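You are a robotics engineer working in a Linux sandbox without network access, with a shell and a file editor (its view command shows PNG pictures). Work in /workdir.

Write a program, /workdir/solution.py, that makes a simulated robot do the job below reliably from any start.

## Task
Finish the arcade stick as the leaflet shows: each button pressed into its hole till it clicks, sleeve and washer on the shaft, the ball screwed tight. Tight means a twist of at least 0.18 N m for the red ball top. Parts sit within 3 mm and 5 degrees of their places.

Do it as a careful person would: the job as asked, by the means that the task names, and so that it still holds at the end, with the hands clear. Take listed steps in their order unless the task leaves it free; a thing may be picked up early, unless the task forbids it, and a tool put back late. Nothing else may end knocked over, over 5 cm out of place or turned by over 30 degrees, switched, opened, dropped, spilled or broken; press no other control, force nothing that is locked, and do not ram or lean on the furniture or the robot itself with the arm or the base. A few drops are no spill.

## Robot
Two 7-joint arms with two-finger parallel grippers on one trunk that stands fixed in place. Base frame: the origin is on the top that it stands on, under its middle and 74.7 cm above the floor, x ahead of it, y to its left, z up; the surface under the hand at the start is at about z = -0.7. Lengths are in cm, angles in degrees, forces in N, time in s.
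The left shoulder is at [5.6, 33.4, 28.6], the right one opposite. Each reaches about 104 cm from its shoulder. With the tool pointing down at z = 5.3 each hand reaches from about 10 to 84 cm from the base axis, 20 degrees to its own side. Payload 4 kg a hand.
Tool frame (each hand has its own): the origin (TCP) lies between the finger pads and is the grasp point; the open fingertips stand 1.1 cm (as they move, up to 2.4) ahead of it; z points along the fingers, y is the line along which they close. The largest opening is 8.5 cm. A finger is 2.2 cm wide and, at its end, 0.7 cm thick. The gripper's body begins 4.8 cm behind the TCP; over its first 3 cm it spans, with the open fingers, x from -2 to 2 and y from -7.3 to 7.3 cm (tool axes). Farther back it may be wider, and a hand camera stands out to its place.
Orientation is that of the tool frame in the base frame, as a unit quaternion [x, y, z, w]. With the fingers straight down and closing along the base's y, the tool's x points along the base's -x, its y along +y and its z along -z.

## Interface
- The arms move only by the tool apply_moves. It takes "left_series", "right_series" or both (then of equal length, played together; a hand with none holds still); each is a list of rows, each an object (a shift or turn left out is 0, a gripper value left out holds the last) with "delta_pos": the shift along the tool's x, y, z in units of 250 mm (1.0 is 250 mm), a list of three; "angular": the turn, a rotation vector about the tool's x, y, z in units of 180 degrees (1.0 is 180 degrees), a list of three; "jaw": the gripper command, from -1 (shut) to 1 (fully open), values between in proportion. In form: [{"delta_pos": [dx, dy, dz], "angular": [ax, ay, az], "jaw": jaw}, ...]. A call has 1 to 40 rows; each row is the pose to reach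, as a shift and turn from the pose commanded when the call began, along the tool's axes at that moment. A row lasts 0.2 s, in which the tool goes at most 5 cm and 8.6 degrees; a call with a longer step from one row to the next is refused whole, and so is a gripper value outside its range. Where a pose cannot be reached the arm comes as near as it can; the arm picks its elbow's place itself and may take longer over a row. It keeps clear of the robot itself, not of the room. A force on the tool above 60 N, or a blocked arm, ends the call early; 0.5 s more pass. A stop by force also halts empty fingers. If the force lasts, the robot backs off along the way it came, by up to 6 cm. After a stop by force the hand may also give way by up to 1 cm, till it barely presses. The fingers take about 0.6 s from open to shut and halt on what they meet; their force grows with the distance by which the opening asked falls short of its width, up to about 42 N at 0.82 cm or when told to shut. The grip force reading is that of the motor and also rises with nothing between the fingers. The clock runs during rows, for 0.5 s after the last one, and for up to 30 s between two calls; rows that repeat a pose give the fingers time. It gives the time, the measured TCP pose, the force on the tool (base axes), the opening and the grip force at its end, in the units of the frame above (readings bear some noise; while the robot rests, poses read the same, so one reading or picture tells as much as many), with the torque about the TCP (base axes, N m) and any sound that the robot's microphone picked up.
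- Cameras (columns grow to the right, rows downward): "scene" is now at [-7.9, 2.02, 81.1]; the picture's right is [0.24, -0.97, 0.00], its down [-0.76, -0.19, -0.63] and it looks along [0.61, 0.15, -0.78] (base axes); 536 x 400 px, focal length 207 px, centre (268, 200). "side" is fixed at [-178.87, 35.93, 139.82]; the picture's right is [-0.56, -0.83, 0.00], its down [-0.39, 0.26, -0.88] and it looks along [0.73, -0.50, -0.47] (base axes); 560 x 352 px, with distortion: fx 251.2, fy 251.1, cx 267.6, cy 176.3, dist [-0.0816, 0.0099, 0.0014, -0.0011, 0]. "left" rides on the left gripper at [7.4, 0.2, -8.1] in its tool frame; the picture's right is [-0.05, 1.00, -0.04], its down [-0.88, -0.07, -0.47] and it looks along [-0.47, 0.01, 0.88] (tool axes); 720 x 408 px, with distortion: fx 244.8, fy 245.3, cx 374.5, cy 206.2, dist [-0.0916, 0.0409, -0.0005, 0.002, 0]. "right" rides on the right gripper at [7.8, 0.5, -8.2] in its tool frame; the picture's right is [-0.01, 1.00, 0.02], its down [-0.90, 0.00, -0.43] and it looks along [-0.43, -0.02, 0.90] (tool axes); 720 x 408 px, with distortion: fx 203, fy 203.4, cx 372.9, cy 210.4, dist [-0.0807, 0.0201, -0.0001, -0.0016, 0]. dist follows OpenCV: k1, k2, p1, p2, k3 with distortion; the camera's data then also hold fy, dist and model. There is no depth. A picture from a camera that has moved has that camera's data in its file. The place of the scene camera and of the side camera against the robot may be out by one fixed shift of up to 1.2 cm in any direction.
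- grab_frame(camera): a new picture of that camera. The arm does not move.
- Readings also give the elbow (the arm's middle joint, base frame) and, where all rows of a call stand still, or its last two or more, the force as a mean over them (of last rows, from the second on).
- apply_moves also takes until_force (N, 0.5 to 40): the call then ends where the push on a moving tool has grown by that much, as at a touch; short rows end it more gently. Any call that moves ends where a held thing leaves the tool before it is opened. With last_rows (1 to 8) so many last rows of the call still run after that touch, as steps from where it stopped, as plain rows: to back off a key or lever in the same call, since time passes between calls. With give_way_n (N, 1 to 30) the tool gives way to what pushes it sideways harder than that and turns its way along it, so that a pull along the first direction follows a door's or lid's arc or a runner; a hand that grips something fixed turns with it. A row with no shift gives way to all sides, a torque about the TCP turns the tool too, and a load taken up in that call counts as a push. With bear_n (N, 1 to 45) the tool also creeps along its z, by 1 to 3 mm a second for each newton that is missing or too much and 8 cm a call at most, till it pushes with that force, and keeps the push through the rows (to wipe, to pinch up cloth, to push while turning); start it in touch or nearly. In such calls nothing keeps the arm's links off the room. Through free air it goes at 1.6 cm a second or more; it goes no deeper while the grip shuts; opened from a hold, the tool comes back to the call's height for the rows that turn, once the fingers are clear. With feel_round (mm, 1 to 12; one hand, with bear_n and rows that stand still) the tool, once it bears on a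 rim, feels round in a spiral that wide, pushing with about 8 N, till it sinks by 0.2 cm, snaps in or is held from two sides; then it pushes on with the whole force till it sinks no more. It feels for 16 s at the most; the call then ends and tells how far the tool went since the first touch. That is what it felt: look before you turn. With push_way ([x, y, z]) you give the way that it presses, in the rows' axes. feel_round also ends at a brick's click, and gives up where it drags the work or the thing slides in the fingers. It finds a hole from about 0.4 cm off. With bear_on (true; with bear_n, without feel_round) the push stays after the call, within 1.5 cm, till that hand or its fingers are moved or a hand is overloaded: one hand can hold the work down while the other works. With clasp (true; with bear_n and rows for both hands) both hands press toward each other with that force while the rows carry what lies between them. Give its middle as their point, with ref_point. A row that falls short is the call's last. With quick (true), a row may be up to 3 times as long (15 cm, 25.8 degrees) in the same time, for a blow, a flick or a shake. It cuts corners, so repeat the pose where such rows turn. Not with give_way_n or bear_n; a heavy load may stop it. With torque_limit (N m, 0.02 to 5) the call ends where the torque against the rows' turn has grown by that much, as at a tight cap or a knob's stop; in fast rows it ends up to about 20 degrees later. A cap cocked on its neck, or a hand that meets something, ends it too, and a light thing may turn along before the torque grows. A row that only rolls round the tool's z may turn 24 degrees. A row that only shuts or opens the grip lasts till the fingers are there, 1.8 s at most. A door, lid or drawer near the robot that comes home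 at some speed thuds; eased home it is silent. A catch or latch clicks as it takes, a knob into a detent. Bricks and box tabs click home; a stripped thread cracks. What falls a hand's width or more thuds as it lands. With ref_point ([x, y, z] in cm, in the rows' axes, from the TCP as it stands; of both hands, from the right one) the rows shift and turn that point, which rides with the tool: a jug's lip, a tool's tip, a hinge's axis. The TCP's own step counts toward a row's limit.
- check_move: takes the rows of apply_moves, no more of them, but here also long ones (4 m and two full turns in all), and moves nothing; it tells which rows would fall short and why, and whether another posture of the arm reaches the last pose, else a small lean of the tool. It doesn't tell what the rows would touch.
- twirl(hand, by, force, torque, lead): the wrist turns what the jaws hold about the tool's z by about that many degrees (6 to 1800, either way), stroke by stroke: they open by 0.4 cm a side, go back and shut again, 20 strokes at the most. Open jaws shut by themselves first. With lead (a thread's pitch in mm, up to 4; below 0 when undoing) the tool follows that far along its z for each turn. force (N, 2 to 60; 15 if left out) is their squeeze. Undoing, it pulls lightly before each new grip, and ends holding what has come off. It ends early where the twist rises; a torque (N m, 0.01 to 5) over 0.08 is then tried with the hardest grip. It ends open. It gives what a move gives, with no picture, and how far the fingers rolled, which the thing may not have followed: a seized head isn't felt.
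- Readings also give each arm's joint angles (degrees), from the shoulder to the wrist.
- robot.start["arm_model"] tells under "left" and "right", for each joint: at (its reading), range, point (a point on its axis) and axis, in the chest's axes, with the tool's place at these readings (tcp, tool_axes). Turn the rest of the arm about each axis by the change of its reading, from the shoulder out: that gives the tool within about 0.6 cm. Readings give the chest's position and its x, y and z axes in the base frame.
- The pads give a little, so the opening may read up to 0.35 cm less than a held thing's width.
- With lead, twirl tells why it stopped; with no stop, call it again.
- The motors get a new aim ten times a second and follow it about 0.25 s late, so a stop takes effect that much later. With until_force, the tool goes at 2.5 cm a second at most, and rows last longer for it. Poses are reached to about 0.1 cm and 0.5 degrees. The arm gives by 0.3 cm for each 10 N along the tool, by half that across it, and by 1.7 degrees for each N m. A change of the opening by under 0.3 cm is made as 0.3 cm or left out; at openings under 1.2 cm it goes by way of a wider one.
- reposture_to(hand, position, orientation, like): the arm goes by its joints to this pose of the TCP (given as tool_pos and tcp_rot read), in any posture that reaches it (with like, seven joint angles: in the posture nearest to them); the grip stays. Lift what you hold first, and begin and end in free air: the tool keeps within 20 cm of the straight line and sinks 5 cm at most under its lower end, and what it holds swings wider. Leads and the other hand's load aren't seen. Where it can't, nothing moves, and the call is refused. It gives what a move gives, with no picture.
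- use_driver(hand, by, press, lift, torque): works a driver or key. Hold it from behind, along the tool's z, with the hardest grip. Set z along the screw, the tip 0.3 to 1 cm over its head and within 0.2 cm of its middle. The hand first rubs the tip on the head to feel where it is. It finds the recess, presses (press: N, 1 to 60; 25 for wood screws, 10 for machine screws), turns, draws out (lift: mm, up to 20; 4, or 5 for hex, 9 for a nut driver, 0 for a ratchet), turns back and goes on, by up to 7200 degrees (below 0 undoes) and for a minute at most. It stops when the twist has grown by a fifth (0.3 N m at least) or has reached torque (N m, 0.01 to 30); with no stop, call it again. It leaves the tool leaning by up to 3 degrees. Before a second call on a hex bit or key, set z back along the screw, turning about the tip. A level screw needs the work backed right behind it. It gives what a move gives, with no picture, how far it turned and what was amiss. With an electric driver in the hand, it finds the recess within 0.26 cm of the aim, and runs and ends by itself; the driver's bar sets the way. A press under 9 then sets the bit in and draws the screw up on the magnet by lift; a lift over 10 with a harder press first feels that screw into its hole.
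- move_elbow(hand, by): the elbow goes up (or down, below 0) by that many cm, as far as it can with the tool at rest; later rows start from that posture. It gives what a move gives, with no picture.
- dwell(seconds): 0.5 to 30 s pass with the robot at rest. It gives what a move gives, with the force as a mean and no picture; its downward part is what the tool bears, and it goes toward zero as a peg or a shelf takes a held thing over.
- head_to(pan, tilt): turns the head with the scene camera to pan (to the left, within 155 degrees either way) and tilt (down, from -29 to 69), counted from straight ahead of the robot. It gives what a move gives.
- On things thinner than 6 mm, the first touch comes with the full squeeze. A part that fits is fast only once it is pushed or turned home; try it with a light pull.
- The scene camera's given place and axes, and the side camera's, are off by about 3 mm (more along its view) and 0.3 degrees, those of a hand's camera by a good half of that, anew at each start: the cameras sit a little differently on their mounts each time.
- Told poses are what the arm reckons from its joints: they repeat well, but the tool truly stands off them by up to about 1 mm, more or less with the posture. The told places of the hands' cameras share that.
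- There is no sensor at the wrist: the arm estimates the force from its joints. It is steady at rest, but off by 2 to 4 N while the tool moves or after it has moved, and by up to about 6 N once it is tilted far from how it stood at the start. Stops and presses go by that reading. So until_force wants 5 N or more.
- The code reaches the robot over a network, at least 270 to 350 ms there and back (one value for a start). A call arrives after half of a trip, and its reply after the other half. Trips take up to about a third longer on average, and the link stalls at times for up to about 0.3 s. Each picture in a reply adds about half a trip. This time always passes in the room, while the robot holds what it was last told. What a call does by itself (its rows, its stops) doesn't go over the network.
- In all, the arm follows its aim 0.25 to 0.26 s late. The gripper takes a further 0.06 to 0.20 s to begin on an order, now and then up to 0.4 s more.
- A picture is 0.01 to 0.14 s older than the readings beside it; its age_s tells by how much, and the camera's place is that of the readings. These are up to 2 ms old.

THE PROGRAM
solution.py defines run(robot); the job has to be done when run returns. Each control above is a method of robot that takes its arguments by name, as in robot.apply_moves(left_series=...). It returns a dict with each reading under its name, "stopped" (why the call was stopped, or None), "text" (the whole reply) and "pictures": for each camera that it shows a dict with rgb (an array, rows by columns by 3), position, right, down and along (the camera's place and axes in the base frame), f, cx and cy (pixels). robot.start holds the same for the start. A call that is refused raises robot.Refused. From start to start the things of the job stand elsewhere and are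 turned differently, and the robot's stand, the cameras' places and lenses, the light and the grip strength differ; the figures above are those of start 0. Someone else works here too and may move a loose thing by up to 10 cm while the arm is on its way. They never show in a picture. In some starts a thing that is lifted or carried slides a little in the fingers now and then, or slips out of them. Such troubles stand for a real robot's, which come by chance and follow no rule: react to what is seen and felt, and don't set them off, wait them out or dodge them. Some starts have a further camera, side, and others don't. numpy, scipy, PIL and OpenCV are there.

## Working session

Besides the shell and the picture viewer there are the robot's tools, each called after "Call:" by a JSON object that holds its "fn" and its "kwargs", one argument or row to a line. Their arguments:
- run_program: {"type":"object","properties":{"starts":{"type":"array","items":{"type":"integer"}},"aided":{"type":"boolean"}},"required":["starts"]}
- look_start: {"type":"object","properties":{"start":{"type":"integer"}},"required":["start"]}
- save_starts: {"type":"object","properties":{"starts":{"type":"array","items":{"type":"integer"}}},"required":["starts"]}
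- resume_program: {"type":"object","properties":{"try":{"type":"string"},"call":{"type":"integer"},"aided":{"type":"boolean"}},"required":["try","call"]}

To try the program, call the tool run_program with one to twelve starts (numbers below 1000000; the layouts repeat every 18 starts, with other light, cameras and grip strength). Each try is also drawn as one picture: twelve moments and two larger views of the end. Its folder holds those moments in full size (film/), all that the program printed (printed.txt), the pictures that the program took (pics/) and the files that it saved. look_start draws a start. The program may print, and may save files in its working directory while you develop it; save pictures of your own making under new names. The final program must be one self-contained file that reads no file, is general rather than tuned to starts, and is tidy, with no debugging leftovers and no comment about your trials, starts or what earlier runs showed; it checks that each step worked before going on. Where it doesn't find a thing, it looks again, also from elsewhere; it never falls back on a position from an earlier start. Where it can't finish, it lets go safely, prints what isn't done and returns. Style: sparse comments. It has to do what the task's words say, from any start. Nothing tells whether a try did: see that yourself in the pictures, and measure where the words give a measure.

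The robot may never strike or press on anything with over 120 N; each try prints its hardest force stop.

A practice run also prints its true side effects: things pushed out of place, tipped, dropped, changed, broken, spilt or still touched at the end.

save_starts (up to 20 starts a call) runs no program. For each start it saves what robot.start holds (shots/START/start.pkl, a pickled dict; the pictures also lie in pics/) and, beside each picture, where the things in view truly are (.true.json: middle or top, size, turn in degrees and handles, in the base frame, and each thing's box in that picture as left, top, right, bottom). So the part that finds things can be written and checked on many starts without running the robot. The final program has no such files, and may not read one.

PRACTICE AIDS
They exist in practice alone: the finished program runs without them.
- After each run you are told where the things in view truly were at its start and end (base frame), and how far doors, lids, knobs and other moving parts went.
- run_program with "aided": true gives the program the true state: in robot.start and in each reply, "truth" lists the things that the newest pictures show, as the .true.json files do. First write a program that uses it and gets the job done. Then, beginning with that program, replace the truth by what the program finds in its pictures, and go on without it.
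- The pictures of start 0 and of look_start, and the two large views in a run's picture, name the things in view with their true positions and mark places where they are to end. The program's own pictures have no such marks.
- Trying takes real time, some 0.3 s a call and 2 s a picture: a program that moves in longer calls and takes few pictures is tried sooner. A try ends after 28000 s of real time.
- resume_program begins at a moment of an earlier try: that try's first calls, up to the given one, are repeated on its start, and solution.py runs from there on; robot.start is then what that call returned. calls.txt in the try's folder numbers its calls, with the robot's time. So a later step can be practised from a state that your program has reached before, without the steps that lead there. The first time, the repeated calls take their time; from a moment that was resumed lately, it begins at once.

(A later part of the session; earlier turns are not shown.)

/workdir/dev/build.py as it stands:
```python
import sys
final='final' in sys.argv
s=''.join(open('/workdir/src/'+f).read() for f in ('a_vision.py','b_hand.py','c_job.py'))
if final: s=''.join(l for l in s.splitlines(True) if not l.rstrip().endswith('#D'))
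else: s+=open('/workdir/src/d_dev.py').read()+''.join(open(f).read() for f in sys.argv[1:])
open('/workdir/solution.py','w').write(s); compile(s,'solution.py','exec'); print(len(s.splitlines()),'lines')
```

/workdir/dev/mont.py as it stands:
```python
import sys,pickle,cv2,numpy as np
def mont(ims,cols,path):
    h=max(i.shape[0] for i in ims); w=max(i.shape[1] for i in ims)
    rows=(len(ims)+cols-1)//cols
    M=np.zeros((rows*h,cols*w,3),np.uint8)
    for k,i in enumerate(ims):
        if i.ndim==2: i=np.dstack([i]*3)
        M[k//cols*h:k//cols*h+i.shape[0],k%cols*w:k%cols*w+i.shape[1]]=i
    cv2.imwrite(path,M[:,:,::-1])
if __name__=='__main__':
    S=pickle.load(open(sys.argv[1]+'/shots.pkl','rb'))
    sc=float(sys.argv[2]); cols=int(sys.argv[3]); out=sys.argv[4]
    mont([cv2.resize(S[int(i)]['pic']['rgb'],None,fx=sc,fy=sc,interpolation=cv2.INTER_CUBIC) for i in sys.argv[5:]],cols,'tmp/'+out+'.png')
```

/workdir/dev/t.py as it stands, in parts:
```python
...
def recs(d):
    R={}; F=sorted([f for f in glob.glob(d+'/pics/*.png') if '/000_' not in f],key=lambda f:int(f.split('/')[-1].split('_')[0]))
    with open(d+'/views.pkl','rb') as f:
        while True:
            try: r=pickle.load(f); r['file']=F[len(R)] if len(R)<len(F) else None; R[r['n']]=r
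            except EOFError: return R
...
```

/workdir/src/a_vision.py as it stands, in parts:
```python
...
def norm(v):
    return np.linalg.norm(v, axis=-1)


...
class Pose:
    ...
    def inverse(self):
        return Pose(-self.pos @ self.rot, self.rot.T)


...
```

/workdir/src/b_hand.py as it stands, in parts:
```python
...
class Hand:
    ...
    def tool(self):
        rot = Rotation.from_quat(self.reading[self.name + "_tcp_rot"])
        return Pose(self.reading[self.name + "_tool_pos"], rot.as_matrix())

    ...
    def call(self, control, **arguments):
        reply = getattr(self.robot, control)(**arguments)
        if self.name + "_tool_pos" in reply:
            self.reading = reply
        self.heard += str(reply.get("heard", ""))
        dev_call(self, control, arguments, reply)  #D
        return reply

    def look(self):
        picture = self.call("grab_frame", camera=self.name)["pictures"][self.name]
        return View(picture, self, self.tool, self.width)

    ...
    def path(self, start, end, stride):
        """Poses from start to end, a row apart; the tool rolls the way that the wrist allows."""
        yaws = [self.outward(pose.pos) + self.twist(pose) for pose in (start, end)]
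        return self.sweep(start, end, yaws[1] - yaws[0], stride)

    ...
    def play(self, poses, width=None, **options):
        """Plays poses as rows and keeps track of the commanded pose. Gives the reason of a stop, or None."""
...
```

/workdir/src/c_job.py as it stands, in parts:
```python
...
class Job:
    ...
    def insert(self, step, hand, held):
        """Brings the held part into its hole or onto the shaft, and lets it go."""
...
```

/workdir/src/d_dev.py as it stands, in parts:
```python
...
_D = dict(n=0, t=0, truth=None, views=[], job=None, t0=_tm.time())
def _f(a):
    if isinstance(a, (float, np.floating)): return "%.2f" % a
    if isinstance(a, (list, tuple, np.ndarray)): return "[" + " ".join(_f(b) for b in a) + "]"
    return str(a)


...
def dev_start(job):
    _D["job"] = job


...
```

```bash
cd /workdir && for s in 10 19 2; do echo "== $s"; tail -n 26 runs/012_start$s/log.txt | cut -c1-300; tail -n 12 runs/012_start$s/moves.txt | cut -c1-250; done; free -m; nproc; df -h . | tail -1
```

```text
== 10
361 859s held [-0.00 0.00 1.86] seen [-0.02 0.04 -0.00] 0.62 TRUTH-est [-0.01 -0.02 0.05] size [3.80 3.80 0.30] tilt 1 foot_top_z [0.30 0.70]
364 867s held [-0.00 0.00 1.86] seen [-0.08 0.10 -0.01] 0.73 TRUTH-est [-0.06 0.08 0.01] size [3.80 3.80 0.30] tilt 1 foot_top_z [9.20 9.60]
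364 867s track_case [0.01 0.01 -0.00] -0.07 0.78
369 879s seen_at 0.84 [0.01 -0.02 -0.01] TRUTH-est [0.02 -0.01 -0.03] size [3.80 3.80 0.30] tilt 0 foot_top_z [3.50 3.80]
369 879s ===== ball top
369 879s candidates [[0.74 [45.34 22.19 -0.01]] [0.67 [32.16 6.90 -0.32]] [0.78 [32.18 6.87 -0.14]] [0.70 [45.38 22.15 -0.12]] [0.86 [80.85 -24.30 -0.35]] [0.46 [32.67 6.50 -0.40]] [0.91 [45.22 22.26 -0.36]] [0.82 [31.96 6.78 -0.41]] [1.08 [80.77 -24.32 -0.35]] [1.01 [73.67 -23.41 -0.23]] [1.06 [73.
369 879s plan right 1.06 twist 0.00 z [0.31 0.04 -0.95] gap 2.64 strain 0.02
372 885s above []
377 893s plan right 0.45 twist 0.00 z [0.00 0.00 -1.00] gap 11.17 strain 0.22
379 896s above [[0.92 [73.53 -23.46 -0.57]]]
379 896s plan right 0.41 twist 0.00 z [0.00 0.00 -1.00] gap 11.10 strain 0.20
381 899s near [73.58 -23.46 -0.37] [0.05 0.01 0.21] [0.86 0.89] TRUTH-est [0.12 -0.04 -0.08] size [3.50 3.50 3.30] tilt 112 foot_top_z [-1.40 3.90]
381 899s is_kind 1.75 [1.27 0.52]
385 905s held [-0.05 0.00 2.80] seen [0.03 0.05 -0.00] 0.82 TRUTH-est [0.12 0.04 0.14] size [3.50 3.50 3.30] tilt 112 foot_top_z [-1.40 3.90]
388 913s held [-0.05 0.00 2.80] seen [-0.04 0.04 0.00] 0.85 TRUTH-est [0.12 0.03 0.04] size [3.50 3.50 3.30] tilt 112 foot_top_z [8.30 13.60]
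388 913s track_case [-0.01 0.03 -0.00] 0.06 0.55
390 918s blocked [0.02 0.02 0.43] [-2.40 0.00 1.30]
391 919s blocked again [0.05 0.04 0.43] [-3.80 -1.00 6.90]
394 921s held [-0.05 0.00 2.80] seen [-0.04 0.02 0.00] 0.86 TRUTH-est [0.17 -0.05 0.03] size [3.50 3.50 3.30] tilt 112 foot_top_z [8.30 13.60]
394 921s track_case [0.00 -0.05 -0.00] -0.04 0.56
396 926s blocked [0.05 0.06 0.42] [-2.30 0.30 3.30]
397 928s blocked again [0.01 0.10 0.42] [-3.60 -0.60 8.10]
400 930s held [-0.05 0.00 2.80] seen [0.02 0.06 0.00] 0.75 TRUTH-est [0.17 0.03 0.11] size [3.50 3.50 3.30] tilt 112 foot_top_z [8.40 13.70]
400 930s track_case [0.02 0.04 -0.00] -0.02 0.55
402 934s blocked [0.04 0.05 0.44] [-3.10 -1.00 8.00]
403 935s blocked again [0.05 0.06 0.44] [-2.90 -0.90 8.10]
391 919.30 r apply 3 [59.54 4.60 10.81] yaw 35 F [-3.80 -1.00 6.90] w 3.39 [24 60 -31 50 28 75 -13] {'until_force': 7}   
393 921.30 r apply 1 [59.52 4.48 12.18] yaw 35 F [-1.90 0.30 -0.50] w 3.39 [24 60 -31 48 28 76 -12]    
395 923.60 r apply 2 [59.48 4.55 11.15] yaw 35 F [-1.40 -0.90 2.00] w 3.39 [24 60 -31 49 28 75 -13]    
396 925.80 r apply 4 [59.55 4.57 10.80] yaw 36 F [-2.30 0.30 3.30] w 3.39 [24 60 -31 49 28 75 -12] {'until_force': 7} stopped in row 4 (right hand): the force on the tool changed by as much as was asked; the commanded pose now lies on the row's line,
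397 927.50 r apply 3 [59.51 4.61 10.80] yaw 36 F [-3.60 -0.60 8.10] w 3.39 [24 60 -31 49 28 75 -12] {'until_force': 7}   
399 929.50 r apply 1 [59.47 4.55 12.26] yaw 36 F [-1.40 1.30 0.30] w 3.39 [24 60 -31 48 27 77 -12]    
401 932.20 r apply 3 [59.50 4.55 11.07] yaw 36 F [-1.70 1.30 2.10] w 3.39 [24 60 -31 49 27 75 -12]    
402 934.00 r apply 4 [59.56 4.60 10.82] yaw 36 F [-3.10 -1.00 8.00] w 3.39 [24 60 -31 49 27 75 -12] {'until_force': 7}   
403 935.30 r apply 1 [59.57 4.61 10.82] yaw 36 F [-2.90 -0.90 8.10] w 3.39 [24 60 -31 49 27 75 -12] {'until_force': 7}   
405 937.20 r apply 1 [59.50 4.64 12.21] yaw 36 F [-1.60 -0.20 0.10] w 3.39 [24 60 -31 48 27 77 -12]    
407 939.50 r apply 2 [59.41 4.60 20.35] yaw 36 F [-1.90 0.70 0.00] w 3.39 [26 56 -31 39 25 88 -9]    
409 947.40 r apply 21 [42.68 -59.32 34.04] yaw -35 F [-1.60 0.40 0.80] w 3.39 [-45 19 -13 76 4 83 -3]    
== 19
54 134s above [[0.97 [76.95 -14.57 0.37]]]
54 134s plan right 0.88 twist 0.00 z [0.17 0.04 -0.98] gap 1.18 strain 0.09
56 137s near [76.94 -14.57 0.28] [-0.01 -0.00 -0.10] [0.97 0.03] TRUTH-est [-3.64 -3.63 0.17] size [2.80 2.80 3.30] tilt 0 foot_top_z [0.40 3.70]
56 137s plan right 0.88 twist 0.00 z [0.17 0.04 -0.98] gap 1.18 strain 0.09
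59 140s above [[0.87 [73.22 -18.16 0.44]]]
59 140s plan right 0.69 twist 0.00 z [0.00 0.00 -1.00] gap 2.41 strain 0.29
61 144s near [73.23 -18.15 0.48] [0.01 0.01 0.04] [0.87 0.84] TRUTH-est [0.07 -0.05 -0.03] size [2.80 2.80 3.30] tilt 0 foot_top_z [0.40 3.70]
61 144s is_kind 1.71 [0.58 0.75]
65 149s held [0.05 0.00 3.90] seen [-0.06 -0.06 0.00] 0.70 TRUTH-est [0.01 -0.04 0.03] size [2.80 2.80 3.30] tilt 0 foot_top_z [0.40 3.70]
68 156s held [0.05 0.00 3.90] seen [-0.05 -0.07 0.00] 0.73 TRUTH-est [-0.07 0.00 0.04] size [2.80 2.80 3.30] tilt 0 foot_top_z [5.90 9.30]
68 156s track_case [0.00 0.02 -0.00] 0.02 0.96
73 163s seen_at 0.91 [-0.00 -0.00 0.09] TRUTH-est [0.10 0.09 0.17] size [2.80 2.80 3.30] tilt 0 foot_top_z [2.50 5.90]
76 169s press 0.15 [-0.20 1.20 -1.90] 
77 171s press 0.03 [-5.60 -2.70 20.00] snap
77 171s press 0.03 [-5.60 -2.70 20.00] snap
77 171s press 0.03 [-5.60 -2.70 20.00] snap
77 171s pressed 0.03 [-5.60 -2.70 20.00] snap
78 172s ===== small purple button
78 172s candidates [[0.84 [67.37 -26.56 0.34]] [1.02 [67.35 -26.58 0.38]]]
78 172s plan right 0.14 twist 0.00 z [0.00 0.00 -1.00] gap 5.28 strain 0.00
81 177s above [[0.82 [67.31 -26.58 0.38]]]
81 177s plan right 0.14 twist 0.00 z [0.00 0.00 -1.00] gap 2.58 strain 0.00
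83 180s near [67.33 -26.58 0.45] [0.02 0.01 0.07] [0.81 0.81] TRUTH-est [0.07 -0.02 -0.00] size [2.80 2.80 3.30] tilt 0 foot_top_z [0.40 3.70]
83 180s is_kind 1.62 [0.33 0.56]
87 186s held [0.04 0.00 3.91] seen [-0.00 -0.01 0.00] 0.73 TRUTH-est [0.08 -0.02 0.00] size [2.80 2.80 3.30] tilt 1 foot_top_z [0.40 3.80]
89 192s EVENT stopped in row 16 (right hand): the held thing left the tool; the commanded pose is now the measured one  [] [47.74 -12.32 13.84]
77 171.10 r apply 7 [43.95 -10.48 8.07] yaw 31 F [-5.60 -2.70 20.00] w 0.00 [25 35 -6 105 5 39 -4] {'bear_n': 20}  snap 
78 172.40 r apply 2 [43.93 -10.45 10.02] yaw 31 F [-1.20 0.90 -1.00] w 0.00 [25 33 -7 104 5 42 -4]    
79 174.70 r apply 1 [43.94 -10.54 12.68] yaw 31 F [-0.70 1.20 -2.30] w 0.00 [25 30 -7 102 5 47 -3]    
80 177.20 r apply 8 [64.90 -26.78 12.14] yaw 7 F [-0.90 0.90 -2.80] w 4.00 [5 47 0 68 0 64 0]    
82 180.50 r apply 3 [67.31 -26.58 7.46] yaw 7 F [-0.60 0.80 -2.50] w 4.00 [6 53 0 64 0 61 0]    
84 182.20 r apply 1 [67.34 -26.63 6.99] yaw 6 F [-0.70 1.20 -1.40] w 4.00 [5 54 0 64 0 60 0]    
85 184.30 r apply 6 [67.29 -26.54 4.36] yaw 6 F [-1.00 0.70 -2.30] w 4.00 [6 56 0 65 0 57 0] {'until_force': 7}   
86 185.70 r apply 2 [67.28 -26.53 4.36] yaw 6 F [-1.10 0.80 -2.00] w 2.73 [6 56 0 65 0 57 0]    
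88 188.40 r apply 3 [67.31 -26.54 5.74] yaw 6 F [0.80 1.10 -3.20] w 2.73 [6 55 0 65 0 59 0]    
89 192.20 r apply 21 [47.74 -12.32 13.84] yaw -9 F [0.30 -0.10 -2.20] w 0.00 [28 31 3 97 -2 50 -33]  stopped in row 16 (right hand): the held thing left the tool; the commanded pose is now the measured one  
91 193.90 r apply 2 [47.73 -12.30 21.87] yaw -9 F [-0.20 0.20 -1.90] w 0.00 [28 25 3 90 -1 63 -33]    
93 199.40 r apply 17 [42.79 -59.20 34.10] yaw -35 F [0.10 1.50 -0.70] w 0.00 [-19 19 24 77 -8 84 8]    
== 2
95 194s pressed 0.00 [-4.30 -2.20 20.90] snap
96 195s ===== small white button
96 195s candidates [[0.48 [41.63 8.11 -0.18]] [0.84 [63.72 -34.13 0.15]] [0.96 [63.69 -34.13 0.11]]]
96 195s plan right 0.13 twist 0.00 z [0.00 0.00 -1.00] gap 3.42 strain 0.00
99 207s above [[0.83 [63.73 -34.21 0.26]]]
99 207s plan right 0.13 twist 0.00 z [0.00 0.00 -1.00] gap 3.32 strain 0.00
101 211s near [63.73 -34.22 0.29] [0.01 -0.01 0.04] [0.82 0.81] TRUTH-est [-0.03 0.02 -0.24] size [2.80 2.80 3.30] tilt 0 foot_top_z [0.10 3.40]
101 211s is_kind 1.63 [0.45 0.55]
105 216s held [0.04 0.00 4.01] seen [-0.05 -0.00 0.00] 0.48 TRUTH-est [-0.03 -0.01 0.24] size [2.80 2.80 3.30] tilt 0 foot_top_z [0.10 3.40]
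108 223s held [0.04 0.00 4.01] seen [-0.02 -0.01 0.00] 0.50 TRUTH-est [-0.06 0.03 0.24] size [2.80 2.80 3.30] tilt 0 foot_top_z [5.50 8.80]
108 223s track_case [0.00 0.00 0.00] 0.03 0.93
113 230s seen_at 0.83 [-0.00 -0.01 0.13] TRUTH-est [-0.00 -0.04 0.11] size [2.80 2.80 3.30] tilt 0 foot_top_z [2.20 5.50]
116 235s press 0.14 [-0.90 -0.10 1.20] 
117 237s press 0.10 [-4.30 -2.20 19.90] 
118 239s press -0.01 [-6.00 -3.50 30.90] snap
118 239s press -0.01 [-6.00 -3.50 30.90] snap
118 239s pressed -0.01 [-6.00 -3.50 30.90] snap
119 241s ===== upper red button
119 241s candidates [[0.80 [35.58 4.93 0.00]] [0.79 [31.66 11.11 -0.00]] [0.87 [35.60 4.82 -0.06]] [0.85 [31.67 11.05 0.02]] [0.75 [77.11 -33.50 -0.08]] [0.69 [35.66 5.02 0.07]] [0.64 [31.79 11.19 0.12]] [1.08 [35.54 4.83 -0.06]] [0.94 [31.61 11.08 -0.04]] [1.08 [77.11 -33.51 -0.31]]]
119 241s plan right 0.71 twist 0.00 z [0.17 -0.00 -0.98] gap 2.04 strain 0.00
122 246s above [[0.95 [77.10 -33.55 -0.30]]]
122 246s plan right 0.71 twist 0.00 z [0.17 -0.00 -0.98] gap 2.43 strain 0.00
124 249s near [77.18 -33.54 0.16] [0.08 0.01 0.46] [0.85 0.60] TRUTH-est [-41.68 38.44 -0.11] size [3.40 3.40 3.30] tilt 0 foot_top_z [0.10 3.40]
124 249s is_kind 1.44 [0.60 1.65]
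129 256s plan right 0.71 twist 0.00 z [0.17 -0.00 -0.98] gap 2.45 strain 0.00
131 260s above [[0.94 [77.07 -33.53 -0.31]]]
115 233.00 r apply 2 [44.96 -6.83 8.40] yaw -16 F [-0.20 1.30 -0.40] w 0.00 [26 37 -10 99 8 44 -57]    
116 235.00 r apply 5 [45.03 -6.73 7.94] yaw -16 F [-0.90 -0.10 1.20] w 0.00 [26 38 -10 99 8 43 -57] {'until_force': 7} stopped in row 5 (right hand): the force on the tool changed by as much as was asked; the commanded pose now lies on the row's line
117 237.20 r apply 7 [45.03 -6.74 7.90] yaw -16 F [-4.30 -2.20 19.90] w 0.00 [26 38 -10 99 8 42 -57] {'bear_n': 20}   
118 239.40 r apply 7 [45.01 -6.76 7.79] yaw -16 F [-6.00 -3.50 30.90] w 0.00 [26 38 -10 99 9 42 -57] {'bear_n': 32}  snap 
119 240.80 r apply 3 [44.73 -6.88 9.25] yaw -16 F [-0.60 1.20 -1.10] w 0.00 [26 36 -10 99 8 45 -57]    
120 243.30 r apply 1 [44.79 -6.82 12.37] yaw -16 F [-0.80 0.30 -1.30] w 0.00 [26 34 -11 96 7 50 -56]    
121 246.40 r apply 11 [74.32 -33.49 11.57] yaw 0 F [0.40 0.90 0.40] w 4.64 [-6 54 -14 57 14 59 -7]    
123 249.30 r apply 3 [76.84 -33.55 6.79] yaw 0 F [-1.40 1.60 0.00] w 4.64 [-5 61 -13 52 14 58 -6]    
125 251.20 r apply 2 [76.82 -33.44 14.63] yaw 0 F [0.00 0.80 0.70] w 4.64 [-5 56 -13 46 12 67 -5]    
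126 253.20 r apply 6 [73.12 -38.24 19.68] yaw 0 F [-0.50 1.00 -0.40] w 8.52 [-7 59 -13 31 11 90 0]    
128 255.90 r apply 7 [73.15 -28.85 19.71] yaw 0 F [-0.70 0.00 -0.60] w 8.52 [0 59 -12 31 10 90 -6]    
130 259.50 r apply 7 [74.27 -33.53 11.51] yaw -0 F [-0.40 2.20 0.00] w 4.64 [-6 54 -14 57 13 59 -7]    
               total        used        free      shared  buff/cache   available
Mem:            3984         279        3793          13          72        3705
Swap:              0           0           0
2
/dev/vda        252G  2.4G   79G   3% /
```

```bash
cd /workdir && ls runs/012_start10 && cat runs/012_start10/printed.txt | cut -c1-600; cat > tmp/u1.py <<'E'
import sys; sys.path.insert(0,'dev')
from t import *
R=recs('runs/012_start10'); last=None
for n,r in R.items():
    for t in r['truth'] or []:
        if 'ball' in t['name']:
            c=(tuple(t['centre']),t.get('tilt'))
            if c!=last: print(n,r['hand'],r['tool'][0],c)
            last=c
E
python3 tmp/u1.py; sed -n '/^3[2-6][0-9] /p' runs/012_start10/moves.txt | cut -c1-200 | head -60
```

```text
calls.txt
film
film.png
log.txt
moves.txt
pics
printed.txt
solution.py
views.pkl
Stopped: it would not go in. Not done: ball top.
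done 13 sim 947 real 1789 cpu 112 calls 409
7 left [51.58 21.7  33.97] ((80.8, -24.3, 1.2), 0)
124 right [ 80.16 -24.33   6.05] ((73.7, -23.5, 1.2), 112)
388 right [59.51  4.58 12.19] ((59.6, 4.6, 11.0), 112)
392 right [59.54  4.6  10.81] ((59.6, 4.6, 9.5), 112)
394 right [59.52  4.48 12.18] ((59.6, 4.6, 11.0), 112)
398 right [59.51  4.61 10.8 ] ((59.6, 4.7, 9.5), 112)
400 right [59.47  4.55 12.26] ((59.6, 4.6, 11.0), 112)
404 right [59.57  4.61 10.82] ((59.6, 4.6, 9.5), 112)
406 right [59.5   4.64 12.21] ((59.6, 4.7, 11.0), 112)
408 right [59.41  4.6  20.35] ((59.5, 4.6, 19.0), 112)
321 771.50 r apply 4 [33.69 18.56 5.17] yaw 62 F [-3.20 0.30 0.20] w 3.36 [41 52 -35 86 42 43 -31]    
322 776.60 r apply 19 [46.23 -11.06 9.09] yaw 9 F [-2.00 0.70 2.90] w 3.36 [14 33 -23 111 33 32 -51]    
324 779.10 r apply 3 [46.23 -11.01 7.82] yaw 9 F [-1.60 0.70 2.40] w 3.36 [15 35 -22 111 34 30 -53]    
325 781.80 r apply 8 [46.20 -11.08 6.50] yaw 9 F [-1.30 0.60 3.40] w 3.36 [16 36 -20 112 35 27 -54] {'until_force': 7}   
326 783.50 r apply 2 [46.20 -11.08 6.49] yaw 9 F [-2.30 -0.70 2.80] w 3.92 [16 36 -20 112 35 27 -54]    
327 785.20 r apply 3 [46.11 -11.14 9.69] yaw 9 F [-0.70 0.20 0.20] w 3.92 [14 32 -23 111 32 32 -51]    
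329 787.80 r apply 2 [46.11 -11.12 9.64] yaw 9 F [-0.90 0.10 0.50] w 0.00 [14 32 -23 111 32 32 -51]    
330 789.30 r apply 2 [46.14 -11.04 7.73] yaw 9 F [-2.50 0.90 1.10] w 0.00 [15 34 -21 112 34 29 -53]    
331 791.50 r apply 5 [46.19 -10.95 7.44] yaw 9 F [-2.20 -0.40 1.20] w 0.00 [15 35 -22 112 36 29 -55] {'until_force': 7} stopped in row 5 (right hand): the force on the tool changed by as much as was a
332 793.90 r apply 7 [46.20 -10.95 7.41] yaw 9 F [-6.20 -2.90 21.40] w 0.00 [15 35 -22 112 36 29 -55] {'bear_n': 20, 'push_way': [-0.1780147030137277, 0.0025388657532218525, 0.9840245523723593]}   
333 796.30 r apply 7 [46.15 -10.97 7.28] yaw 9 F [-7.90 -2.60 31.20] w 0.00 [15 35 -21 112 36 28 -55] {'bear_n': 32, 'push_way': [-0.1838748572788297, 0.0020875783091815446, 0.9829474446161877]}  snap
334 798.80 r apply 7 [46.13 -10.96 7.27] yaw 9 F [-7.50 -5.00 44.20] w 0.00 [16 35 -21 113 37 28 -56] {'bear_n': 45, 'push_way': [-0.1838748572788297, 0.0020875783091815446, 0.9829474446161877]}   
335 801.20 r apply 7 [46.13 -10.97 7.28] yaw 9 F [-3.20 -2.30 43.70] w 0.00 [16 35 -21 113 37 27 -56] {'bear_n': 45, 'push_way': [-0.19381041312619982, 0.001323108765145192, 0.9810381099361267]}   
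336 802.70 r apply 2 [45.59 -11.37 7.96] yaw 9 F [-1.60 0.40 1.80] w 0.00 [13 34 -24 111 34 31 -53]    
337 808.50 r apply 1 [45.65 -11.29 11.51] yaw 9 F [-1.20 1.70 -0.80] w 0.00 [11 31 -27 109 30 37 -49]    
338 812.10 r apply 9 [66.45 -35.44 11.42] yaw -2 F [-1.50 1.20 1.90] w 2.49 [-14 52 -27 64 23 67 -13]    
340 815.60 r apply 3 [68.90 -35.64 6.61] yaw -2 F [-1.90 0.50 1.60] w 2.49 [-13 59 -27 60 25 65 -13]    
342 817.60 r apply 1 [68.99 -35.63 6.18] yaw -2 F [-2.40 0.20 1.70] w 2.49 [-13 59 -27 60 25 65 -13]    
343 819.90 r apply 6 [68.95 -35.63 3.61] yaw -2 F [-1.60 -0.60 1.50] w 2.49 [-13 61 -26 61 26 62 -14] {'until_force': 7}   
344 821.60 r apply 2 [68.95 -35.63 3.63] yaw -2 F [-1.50 -0.40 1.60] w 1.28 [-13 61 -26 61 26 62 -14]    
346 824.00 r apply 3 [68.95 -35.61 5.11] yaw -2 F [-1.80 1.40 0.40] w 1.28 [-13 60 -26 60 25 64 -13]    
347 829.90 r apply 24 [59.53 4.47 13.46] yaw 35 F [-2.10 -0.80 0.20] w 1.28 [24 59 -32 47 28 79 -12]    
349 832.20 r apply 2 [59.39 4.51 12.31] yaw 36 F [-2.10 0.90 1.30] w 1.28 [23 60 -34 48 30 78 -13]    
350 837.70 r apply 22 [59.46 4.55 7.96] yaw 36 F [-1.40 1.80 1.90] w 1.28 [23 63 -32 51 30 72 -14] {'until_force': 7}   
351 839.40 r apply 2 [59.46 4.55 7.95] yaw 36 F [-2.30 1.00 1.80] w 1.88 [23 63 -32 51 30 72 -14]    
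352 841.60 r apply 5 [59.41 4.52 13.47] yaw 36 F [-1.20 0.10 0.70] w 1.88 [24 59 -33 47 28 79 -12]    
354 850.30 r apply 12 [74.30 -29.84 10.07] yaw 3 F [-2.10 0.00 1.60] w 4.96 [-9 57 -28 58 27 59 -14]    
356 852.90 r apply 3 [76.78 -29.63 5.32] yaw 3 F [-1.60 -1.10 1.20] w 4.96 [-6 64 -26 52 28 58 -13]    
358 854.90 r apply 1 [76.80 -29.63 4.78] yaw 3 F [-2.60 0.80 1.90] w 4.96 [-6 64 -25 52 28 57 -13]    
359 857.30 r apply 6 [76.75 -29.64 2.14] yaw 3 F [-1.80 0.90 2.80] w 4.96 [-6 66 -25 53 28 55 -14] {'until_force': 7}   
360 859.20 r apply 2 [76.78 -29.63 2.23] yaw 3 F [-1.90 0.80 2.80] w 3.80 [-6 66 -25 53 28 55 -14]    
362 861.70 r apply 3 [76.74 -29.68 3.76] yaw 3 F [-2.30 0.60 0.40] w 3.80 [-7 65 -27 53 29 57 -14]    
363 867.40 r apply 23 [59.14 4.43 11.10] yaw 35 F [-1.00 -0.10 0.60] w 3.80 [20 53 -33 67 32 57 -20]    
365 869.70 r apply 2 [59.26 4.26 10.17] yaw 35 F [-3.80 -0.10 0.90] w 3.80 [19 54 -33 67 33 56 -20]    
366 874.80 r apply 20 [59.29 4.34 6.35] yaw 35 F [-2.40 -0.40 1.30] w 3.80 [20 57 -31 69 34 51 -21] {'until_force': 7}   
367 876.50 r apply 2 [59.28 4.35 6.35] yaw 35 F [-2.20 -0.10 1.50] w 4.44 [20 57 -31 69 34 51 -21]    
368 878.70 r apply 5 [59.21 4.35 11.87] yaw 35 F [-1.30 -0.30 -0.30] w 4.44 [19 53 -32 67 31 57 -19]    
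```

```bash
cd /workdir && cat > tmp/u1.py <<'E'
import sys; sys.path.insert(0,'dev')
from t import *
R=recs('runs/012_start10'); last=None
for n,r in R.items():
    if n>135: break
    b=[t for t in r['truth'] or [] if 'ball' in t['name']]
    if r['hand']=='right': print(n,r['hand'],r['tool'][0],[(t['centre'],t.get('tilt')) for t in b], r['file'])
E
python3 tmp/u1.py; sed -n '/^1[12][0-9] /p' runs/012_start10/moves.txt | cut -c1-200 | head -60; sed -n '/^1[12][0-9] /p' runs/012_start10/log.txt | cut -c1-250
```

```text
16 right [ 66.33 -32.32  34.14] [([80.8, -24.3, 1.2], 0)] runs/012_start10/pics/021_right.png
18 right [ 63.68 -15.96  34.  ] [([80.8, -24.3, 1.2], 0)] runs/012_start10/pics/024_right.png
38 right [55.91 -4.35 17.58] [([80.8, -24.3, 1.2], 0)] runs/012_start10/pics/052_right.png
40 right [55.91 -4.3  17.57] [([80.8, -24.3, 1.2], 0)] runs/012_start10/pics/055_right.png
42 right [55.93 -4.28 12.55] [([80.8, -24.3, 1.2], 0)] runs/012_start10/pics/057_right.png
44 right [59.7  -3.6   7.03] [([80.8, -24.3, 1.2], 0)] runs/012_start10/pics/060_right.png
50 right [ 73.86 -28.86  17.41] [([80.8, -24.3, 1.2], 0)] runs/012_start10/pics/067_right.png
52 right [ 72.66 -21.03  17.27] [([80.8, -24.3, 1.2], 0)] runs/012_start10/pics/070_right.png
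54 right [ 64.96 -28.1   11.52] [([80.8, -24.3, 1.2], 0)] runs/012_start10/pics/072_right.png
56 right [ 67.36 -27.89   6.67] [([80.8, -24.3, 1.2], 0)] runs/012_start10/pics/075_right.png
60 right [ 67.45 -27.85   3.54] [([80.8, -24.3, 1.2], 0)] runs/012_start10/pics/079_right.png
63 right [ 59.96 -10.03   9.1 ] [([80.8, -24.3, 1.2], 0)] runs/012_start10/pics/083_right.png
68 right [ 59.93 -10.01   9.72] [([80.8, -24.3, 1.2], 0)] runs/012_start10/pics/089_right.png
76 right [ 74.83 -17.49  11.38] [([80.8, -24.3, 1.2], 0)] runs/012_start10/pics/099_right.png
78 right [ 77.25 -16.9    6.62] [([80.8, -24.3, 1.2], 0)] runs/012_start10/pics/101_right.png
82 right [ 77.23 -16.89   3.64] [([80.8, -24.3, 1.2], 0)] runs/012_start10/pics/106_right.png
85 right [ 57.59 -13.53   9.07] [([80.8, -24.3, 1.2], 0)] runs/012_start10/pics/109_right.png
90 right [ 57.57 -13.57   9.78] [([80.8, -24.3, 1.2], 0)] runs/012_start10/pics/115_right.png
99 right [ 69.82 -23.78  11.34] [([80.8, -24.3, 1.2], 0)] runs/012_start10/pics/126_right.png
101 right [ 72.41 -23.46   6.7 ] [([80.8, -24.3, 1.2], 0)] runs/012_start10/pics/128_right.png
105 right [ 72.39 -23.33   3.53] [([80.8, -24.3, 1.2], 0)] runs/012_start10/pics/132_right.png
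108 right [ 55.68 -16.62   8.99] [([80.8, -24.3, 1.2], 0)] runs/012_start10/pics/136_right.png
113 right [ 55.68 -16.77   9.67] [([80.8, -24.3, 1.2], 0)] runs/012_start10/pics/142_right.png
122 right [ 77.82 -24.68  11.09] [([80.8, -24.3, 1.2], 0)] runs/012_start10/pics/152_right.png
124 right [ 80.16 -24.33   6.05] [([73.7, -23.5, 1.2], 112)] runs/012_start10/pics/154_right.png
127 right [ 77.75 -24.58  10.86] [([73.7, -23.5, 1.2], 112)] runs/012_start10/pics/157_right.png
130 right [ 73.39 -29.57  19.17] [([73.7, -23.5, 1.2], 112)] runs/012_start10/pics/161_right.png
132 right [ 72.31 -21.07  19.15] [([73.7, -23.5, 1.2], 112)] runs/012_start10/pics/163_right.png
134 right [ 71.26 -23.81  11.23] [([73.7, -23.5, 1.2], 112)] runs/012_start10/pics/165_right.png
110 228.10 r apply 7 [55.66 -16.73 6.44] yaw 29 F [-2.10 0.90 0.40] w 2.75 [6 46 -19 88 18 48 -3] {'until_force': 7}   
111 229.70 r apply 2 [55.65 -16.74 6.43] yaw 29 F [-1.90 0.70 0.20] w 3.39 [6 46 -19 88 18 48 -4]    
112 231.30 r apply 3 [55.68 -16.77 9.67] yaw 29 F [-1.20 0.30 -0.40] w 3.39 [5 43 -20 87 17 52 -2]    
114 233.50 r apply 2 [55.65 -16.77 9.65] yaw 29 F [-1.50 0.20 0.20] w 0.00 [5 43 -20 87 17 52 -2]    
115 234.80 r apply 2 [55.52 -16.77 7.82] yaw 29 F [-1.10 0.80 0.70] w 0.00 [6 44 -20 88 18 50 -3]    
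116 237.10 r apply 5 [55.57 -16.77 7.38] yaw 29 F [-0.80 -0.30 1.60] w 0.00 [6 45 -19 88 18 49 -3] {'until_force': 7} stopped in row 5 (right hand): the force on the tool changed by as much as was ask
117 239.30 r apply 7 [55.60 -16.78 7.35] yaw 29 F [-5.50 -2.40 20.10] w 0.00 [6 44 -19 88 18 49 -3] {'bear_n': 20}   
118 241.70 r apply 7 [55.54 -16.79 7.23] yaw 29 F [-9.30 -2.90 32.30] w 0.00 [6 44 -19 89 18 48 -3] {'bear_n': 32}  snap 
119 243.20 r apply 3 [55.43 -16.86 8.57] yaw 28 F [-1.00 0.00 -0.20] w 0.00 [5 44 -20 87 17 51 -3]    
120 244.30 r apply 1 [55.43 -16.86 10.98] yaw 28 F [-0.90 0.00 0.90] w 0.00 [5 42 -20 86 16 54 -2]    
121 247.00 r apply 7 [77.82 -24.68 11.09] yaw 7 F [-2.00 0.90 1.30] w 4.64 [1 54 -12 59 14 48 -7]    
123 250.80 r apply 3 [80.16 -24.33 6.05] yaw 7 F [-1.40 0.90 0.50] w 4.64 [1 61 -12 54 14 46 -7]    
125 253.40 r apply 2 [80.16 -24.40 10.95] yaw 7 F [-0.80 0.20 -0.40] w 4.64 [1 58 -12 52 13 52 -6]    
126 255.10 r apply 2 [77.75 -24.58 10.86] yaw 7 F [-2.30 -0.20 -0.60] w 4.64 [0 54 -13 60 15 48 -8]    
128 257.10 r apply 1 [77.78 -24.59 14.07] yaw 7 F [-1.70 -0.50 1.00] w 4.64 [0 53 -14 57 14 52 -7]    
129 259.60 r apply 7 [73.39 -29.57 19.17] yaw 7 F [-1.30 -0.90 0.60] w 8.53 [0 59 -13 31 12 90 0]    
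113 231s seen_at 0.85 [-0.01 0.02 0.12] TRUTH-est [-0.06 0.09 0.07] size [2.80 2.80 3.30] tilt 0 foot_top_z [1.70 5.00]
116 237s press 0.14 [-0.80 -0.30 1.60] 
117 239s press 0.11 [-5.50 -2.40 20.10] 
118 242s press -0.01 [-9.30 -2.90 32.30] snap
118 242s press -0.01 [-9.30 -2.90 32.30] snap
118 242s pressed -0.01 [-9.30 -2.90 32.30] snap
119 243s ===== upper red button
119 243s candidates [[0.79 [32.19 6.92 -0.51]] [0.74 [45.37 22.18 -0.34]] [0.85 [32.19 6.88 -0.41]] [0.74 [45.31 22.16 -0.38]] [0.84 [80.84 -24.30 -0.80]] [0.56 [32.28 6.85 -0.46]] [1.04 [45.22 22.14 -0.43]] [1.00 [32.05 6.81 -0.54]] [1.17 [80.77 -24
119 243s plan right 1.04 twist -0.00 z [0.31 0.04 -0.95] gap 2.07 strain 0.01
122 247s above [[0.95 [80.75 -24.30 -0.92]]]
122 247s plan right 1.04 twist 0.00 z [0.31 0.04 -0.95] gap 2.06 strain 0.01
124 251s near [80.75 -24.31 -0.99] [-0.01 -0.00 -0.07] [0.95 0.00] TRUTH-est [-48.65 31.11 0.54] size [3.40 3.40 3.30] tilt 0 foot_top_z [-0.50 2.80]
124 251s plan right 1.04 twist 0.00 z [0.31 0.04 -0.95] gap 2.06 strain 0.01
127 255s above []
```

```bash
cd /workdir && cat dev/mont.py; cat > tmp/u2.py <<'E'
import sys; sys.path.insert(0,'dev')
from t import *
R=recs('runs/012_start10')
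ims=[cv2.imread(R[n]['file']) for n in (122,124,127,381)]
cv2.imwrite('tmp/u2.png',np.vstack([np.hstack(ims[:2]),np.hstack(ims[2:])]))
E
python3 tmp/u2.py
```

```text
import sys,pickle,cv2,numpy as np
def mont(ims,cols,path):
    h=max(i.shape[0] for i in ims); w=max(i.shape[1] for i in ims)
    rows=(len(ims)+cols-1)//cols
    M=np.zeros((rows*h,cols*w,3),np.uint8)
    for k,i in enumerate(ims):
        if i.ndim==2: i=np.dstack([i]*3)
        M[k//cols*h:k//cols*h+i.shape[0],k%cols*w:k%cols*w+i.shape[1]]=i
    cv2.imwrite(path,M[:,:,::-1])
if __name__=='__main__':
    S=pickle.load(open(sys.argv[1]+'/shots.pkl','rb'))
    sc=float(sys.argv[2]); cols=int(sys.argv[3]); out=sys.argv[4]
    mont([cv2.resize(S[int(i)]['pic']['rgb'],None,fx=sc,fy=sc,interpolation=cv2.INTER_CUBIC) for i in sys.argv[5:]],cols,'tmp/'+out+'.png')
```

View /workdir/tmp/u2.png

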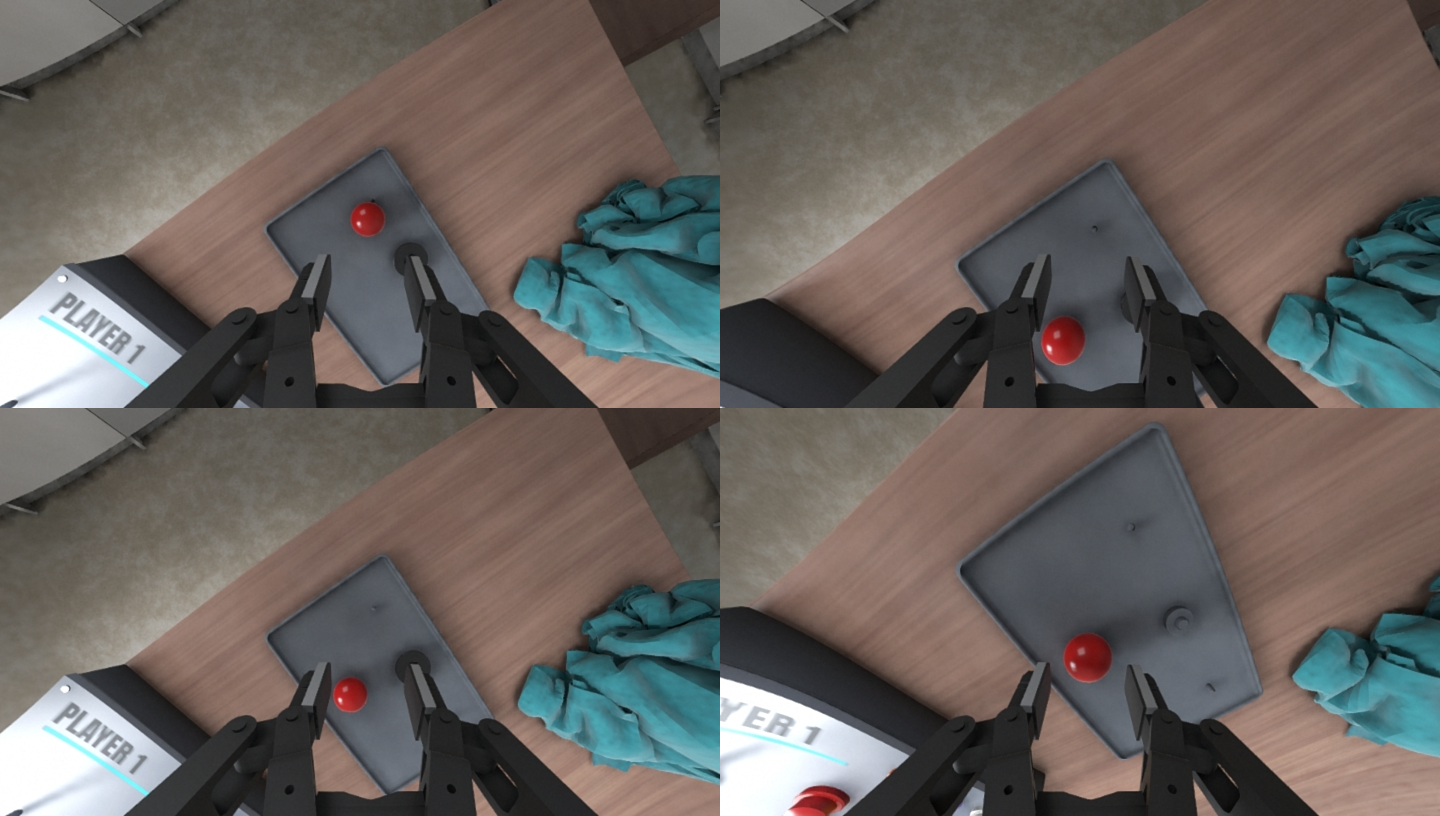

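```bash
cd /workdir && cat > tmp/u2.py <<'E'
import sys; sys.path.insert(0,'dev')
from t import *
R=recs('runs/012_start19')
ks=list(R)[-2:]
for n in ks: print(n,[t for t in R[n]['truth'] if 'purple' in t['name'] or 'case' in t['name']])
ims=[cv2.imread(R[n]['file']) for n in ks]
R0=recs('runs/012_start0'); R8=recs('runs/012_start8')
ims+=[cv2.imread(R0[125]['file']),cv2.imread(R8[256]['file'])]
cv2.imwrite('tmp/u2.png',np.vstack([np.hstack(ims[:2]),np.hstack(ims[2:])]))
import glob
for d in sorted(glob.glob('runs/01[012]_*')):
    try: R=recs(d)
    except Exception as e: continue
    last={}
    out=[]
    for n,r in R.items():
        for t in r['truth'] or []:
            if any(k in t['name'] for k in ('ball','sleeve','washer','small','blue','large white','case','tray')):
                c=np.array(t['centre']); k=t['name']
                if 'tray' in k: k+=str(c[1]>0)
                if k in last and norm(c-last[k])>1 and abs(c[2]-last[k][2])<1.5 and c[2]<5: out.append((n,k,last[k],c,t.get('tilt')))
                last[k]=c
    print(d,len(R),out)
E
python3 tmp/u2.py
```

```text
90 [{'name': 'arcade stick case', 'centre': [50.6, -8.2, 4.3], 'size': [30.0, 19.0, 8.8], 'yaw': 133.0, 'tilt': 0, 'foot_top_z': [-0.1, 8.7]}, {'name': 'small purple button', 'centre': [51.1, -3.7, 2.5], 'size': [2.8, 2.8, 3.3], 'yaw': -1.0, 'tilt': 179, 'foot_top_z': [0.8, 4.2]}]
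92 []
runs/010_start4 28 []
runs/010_start9 28 []
runs/011_start4 89 []
runs/012_start0 40 []
runs/012_start1 103 []
runs/012_start10 109 [(124, 'red ball top', array([ 80.8, -24.3,   1.2]), array([ 73.7, -23.5,   1.2]), 112)]
runs/012_start11 101 []
runs/012_start19 30 [(56, 'small orange button', array([ 77. , -14.6,   2.1]), array([ 73.3, -18.2,   2.1]), 0), (90, 'small purple button', array([ 67.4, -26.5,   2.1]), array([51.1, -3.7,  2.5]), 179)]
runs/012_start2 38 []
runs/012_start3 95 []
runs/012_start5 109 []
runs/012_start6 111 []
runs/012_start7 49 []
runs/012_start8 71 []
runs/012_start9 53 []
```

View /workdir/tmp/u2.png

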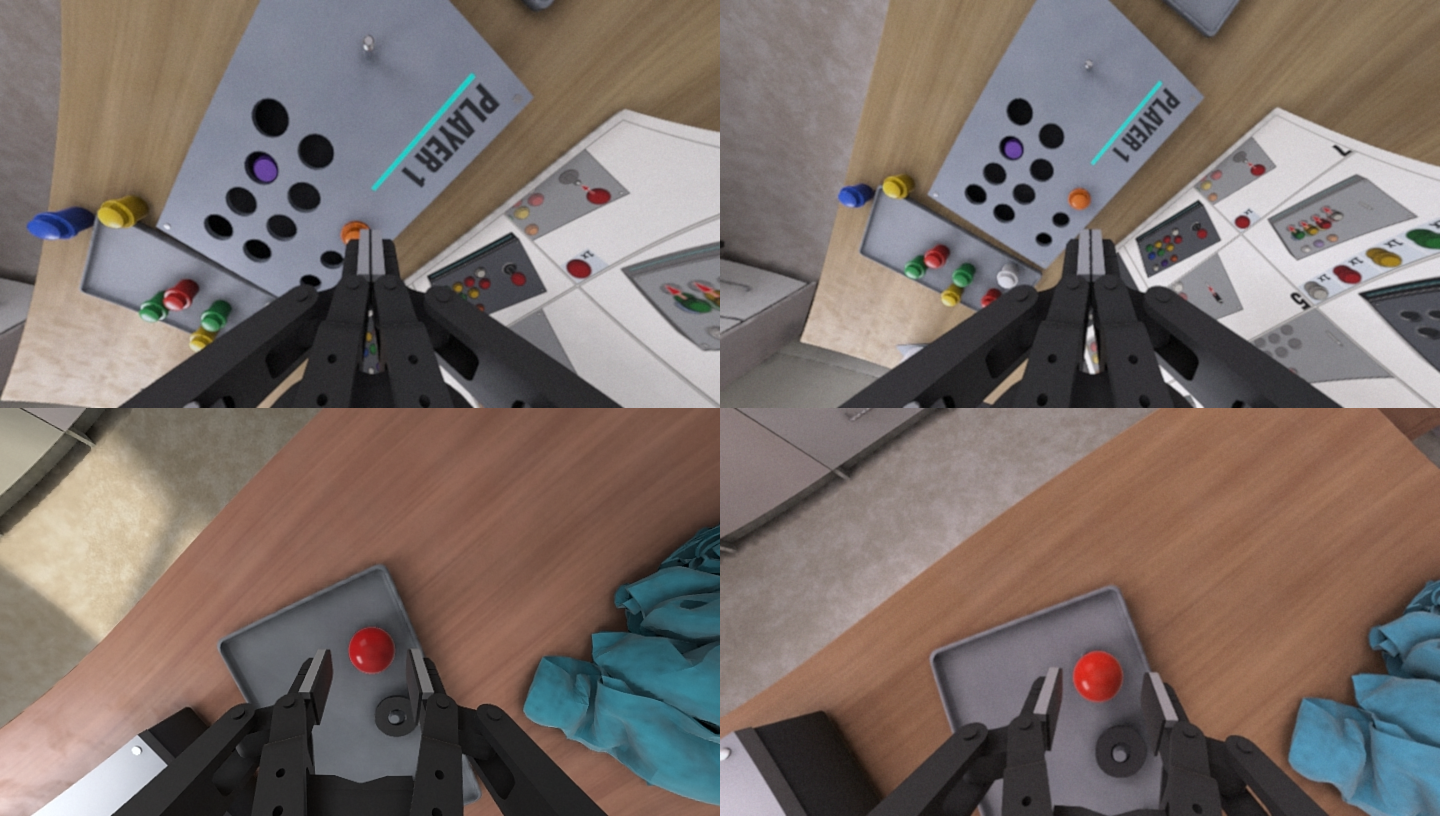

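```bash
cd /workdir && sed -n '84,92p' runs/012_start19/calls.txt | cut -c1-200; cat > tmp/x1.py <<'E'


def run(robot):
    job = Job(robot); dev_start(job)
    hand = job.hands[1]
    def show():
        hand.look()
        t = [t for t in _D["truth"] if "purple" in t["name"]]
        print(_D["t"], _f(hand.tool.pos), hand.width, hand.reading["right_grasp_force"], t and (_f(hand.tool.inverse()(t[0]["centre"])), t[0]["centre"], t[0].get("tilt")))
    show()
    start = hand.aim
    up = start + 4.5 * Z
    poses = hand.path(start, up, 1.5) + hand.path(up, up + (-8, 0, 0), 1.0) + hand.path(up + (-8, 0, 0), up + (-8, -14, 0), 1.0) + hand.path(up + (-8, -14, 0), up + (-8, 0, 0), 1.0)
    for k in range(0, len(poses), 3):
        s = hand.play(poses[k:k + 3])
        if s: print(s)
        show()
        if s: break
    hand.call("dwell", seconds=2); show()
E
python3 dev/build.py tmp/x1.py
```

```text
84 182.2 s apply_moves
85 184.3 s apply_moves
86 185.7 s apply_moves
87 186.0 s grab_frame
88 188.4 s apply_moves
89 192.2 s apply_moves
90 192.5 s grab_frame
91 193.9 s apply_moves
92 194.2 s grab_frame
1105 lines
```

Call:
{"fn": "resume_program", "kwargs": {
  "try": "012_start19",
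  "call": 87,
  "aided": true
}}

```text
start 19: the program ran to its end; ended at 208 s after 21 calls; force stops 0; side effects: none; picture: runs/013_start19/film.png
truly, at the start (base frame, cm): arcade stick case middle [50.6, -8.2, 4.3], turned 133.0 degrees; shaft sleeve middle [70.6, -34.6, 2.1], turned -138.0 degrees; dust washer middle [76.2, -26.3, 1.4], turned -53.0 degrees; large red button middle [36.1, 14.6, 2.1], turned 167.0 degrees; large yellow button middle [27.5, 15.5, 2.1], turned -151.0 degrees; large green button middle [31.8, 11.5, 2.1], turned -113.0 degrees; large blue button middle [48.1, 23.2, 1.6], turned -124.0 degrees; large white button middle [30.7, 3.8, 2.1], turned 120.0 degrees; large red button middle [25.6, 8.6, 2.1], turned 61.0 degrees; large yellow button middle [48.5, 15.6, 1.6], turned -69.0 degrees; large green button middle [34.3, 19.2, 2.1], turned -142.0 degrees; small orange button middle [77.0, -14.6, 2.1], turned 139.0 degrees; small purple button middle [67.4, -26.6, 2.1], turned 130.0 degrees; small white button middle [72.0, -22.5, 2.1], turned -75.0 degrees; red ball top middle [79.1, -19.9, 2.1], turned -60.0 degrees; arcade stick leaflet middle [30.6, -26.6, 13.2], turned 128.0 degrees
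truly, at the end (base frame, cm): arcade stick case middle [50.6, -8.2, 4.3], turned 133.0 degrees; shaft sleeve middle [70.6, -34.6, 2.1], turned -138.0 degrees; dust washer middle [76.2, -26.3, 1.4], turned -53.0 degrees; large red button middle [36.1, 14.6, 2.1], turned 167.0 degrees; large yellow button middle [27.5, 15.5, 2.1], turned -151.0 degrees; large green button middle [31.8, 11.5, 2.1], turned -113.0 degrees; large blue button middle [48.1, 23.2, 1.6], turned -124.0 degrees; large white button middle [30.7, 3.8, 2.1], turned 120.0 degrees; large red button middle [25.6, 8.6, 2.1], turned 61.0 degrees; large yellow button middle [48.5, 15.6, 1.6], turned -69.0 degrees; large green button middle [34.3, 19.2, 2.1], turned -142.0 degrees; small orange button middle [44.0, -10.4, 4.1], turned 156.0 degrees; small purple button middle [60.8, -38.9, 1.2], turned 108.0 degrees; small white button middle [72.0, -22.5, 2.1], turned -75.0 degrees; red ball top middle [79.1, -19.9, 2.1], turned -60.0 degrees; stick parts tray middle [73.6, -24.1, 0.8], turned 140.0 degrees
0 [67.29 -26.53 4.37] 2.73 47.7 ('[0.11 -0.02 2.27]', [67.4, -26.5, 2.1], 1)
188.1 [67.31 -26.55 7.76] 2.73 47.3 ('[0.10 -0.04 2.26]', [67.4, -26.5, 5.5], 1)
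190.0 [65.31 -26.54 8.90] 2.73 47.3 ('[0.09 -0.03 2.50]', [65.4, -26.5, 6.4], 0)
192.0 [62.33 -26.53 8.85] 2.73 47.7 ('[0.07 -0.03 2.45]', [62.4, -26.5, 6.4], 0)
194.0 [59.33 -26.49 8.90] 2.73 47.8 ('[0.06 0.01 2.50]', [59.4, -26.5, 6.4], 0)
195.9 [59.25 -29.57 8.83] 2.73 47.7 ('[0.06 -0.06 2.43]', [59.3, -29.5, 6.4], 0)
197.9 [59.28 -32.49 8.80] 2.73 48.0 ('[0.12 0.02 2.40]', [59.4, -32.5, 6.4], 0)
199.9 [59.33 -35.54 8.88] 2.73 47.7 ('[0.07 -0.03 2.68]', [59.4, -35.5, 6.2], 0)
201.8 [59.26 -38.56 8.84] 2.73 48.1 ('[0.05 -0.06 2.64]', [59.3, -38.5, 6.2], 0)
stopped in row 3 (right hand): the held thing left the tool; the commanded pose is now the measured one
203.6 [59.28 -39.54 8.87] 0.0 38.3 ('[1.58 -0.47 7.67]', [60.8, -38.9, 1.2], 82)
206.9 [59.28 -39.54 8.88] 0.0 38.4 ('[1.58 -0.47 7.68]', [60.8, -38.9, 1.2], 82)
```

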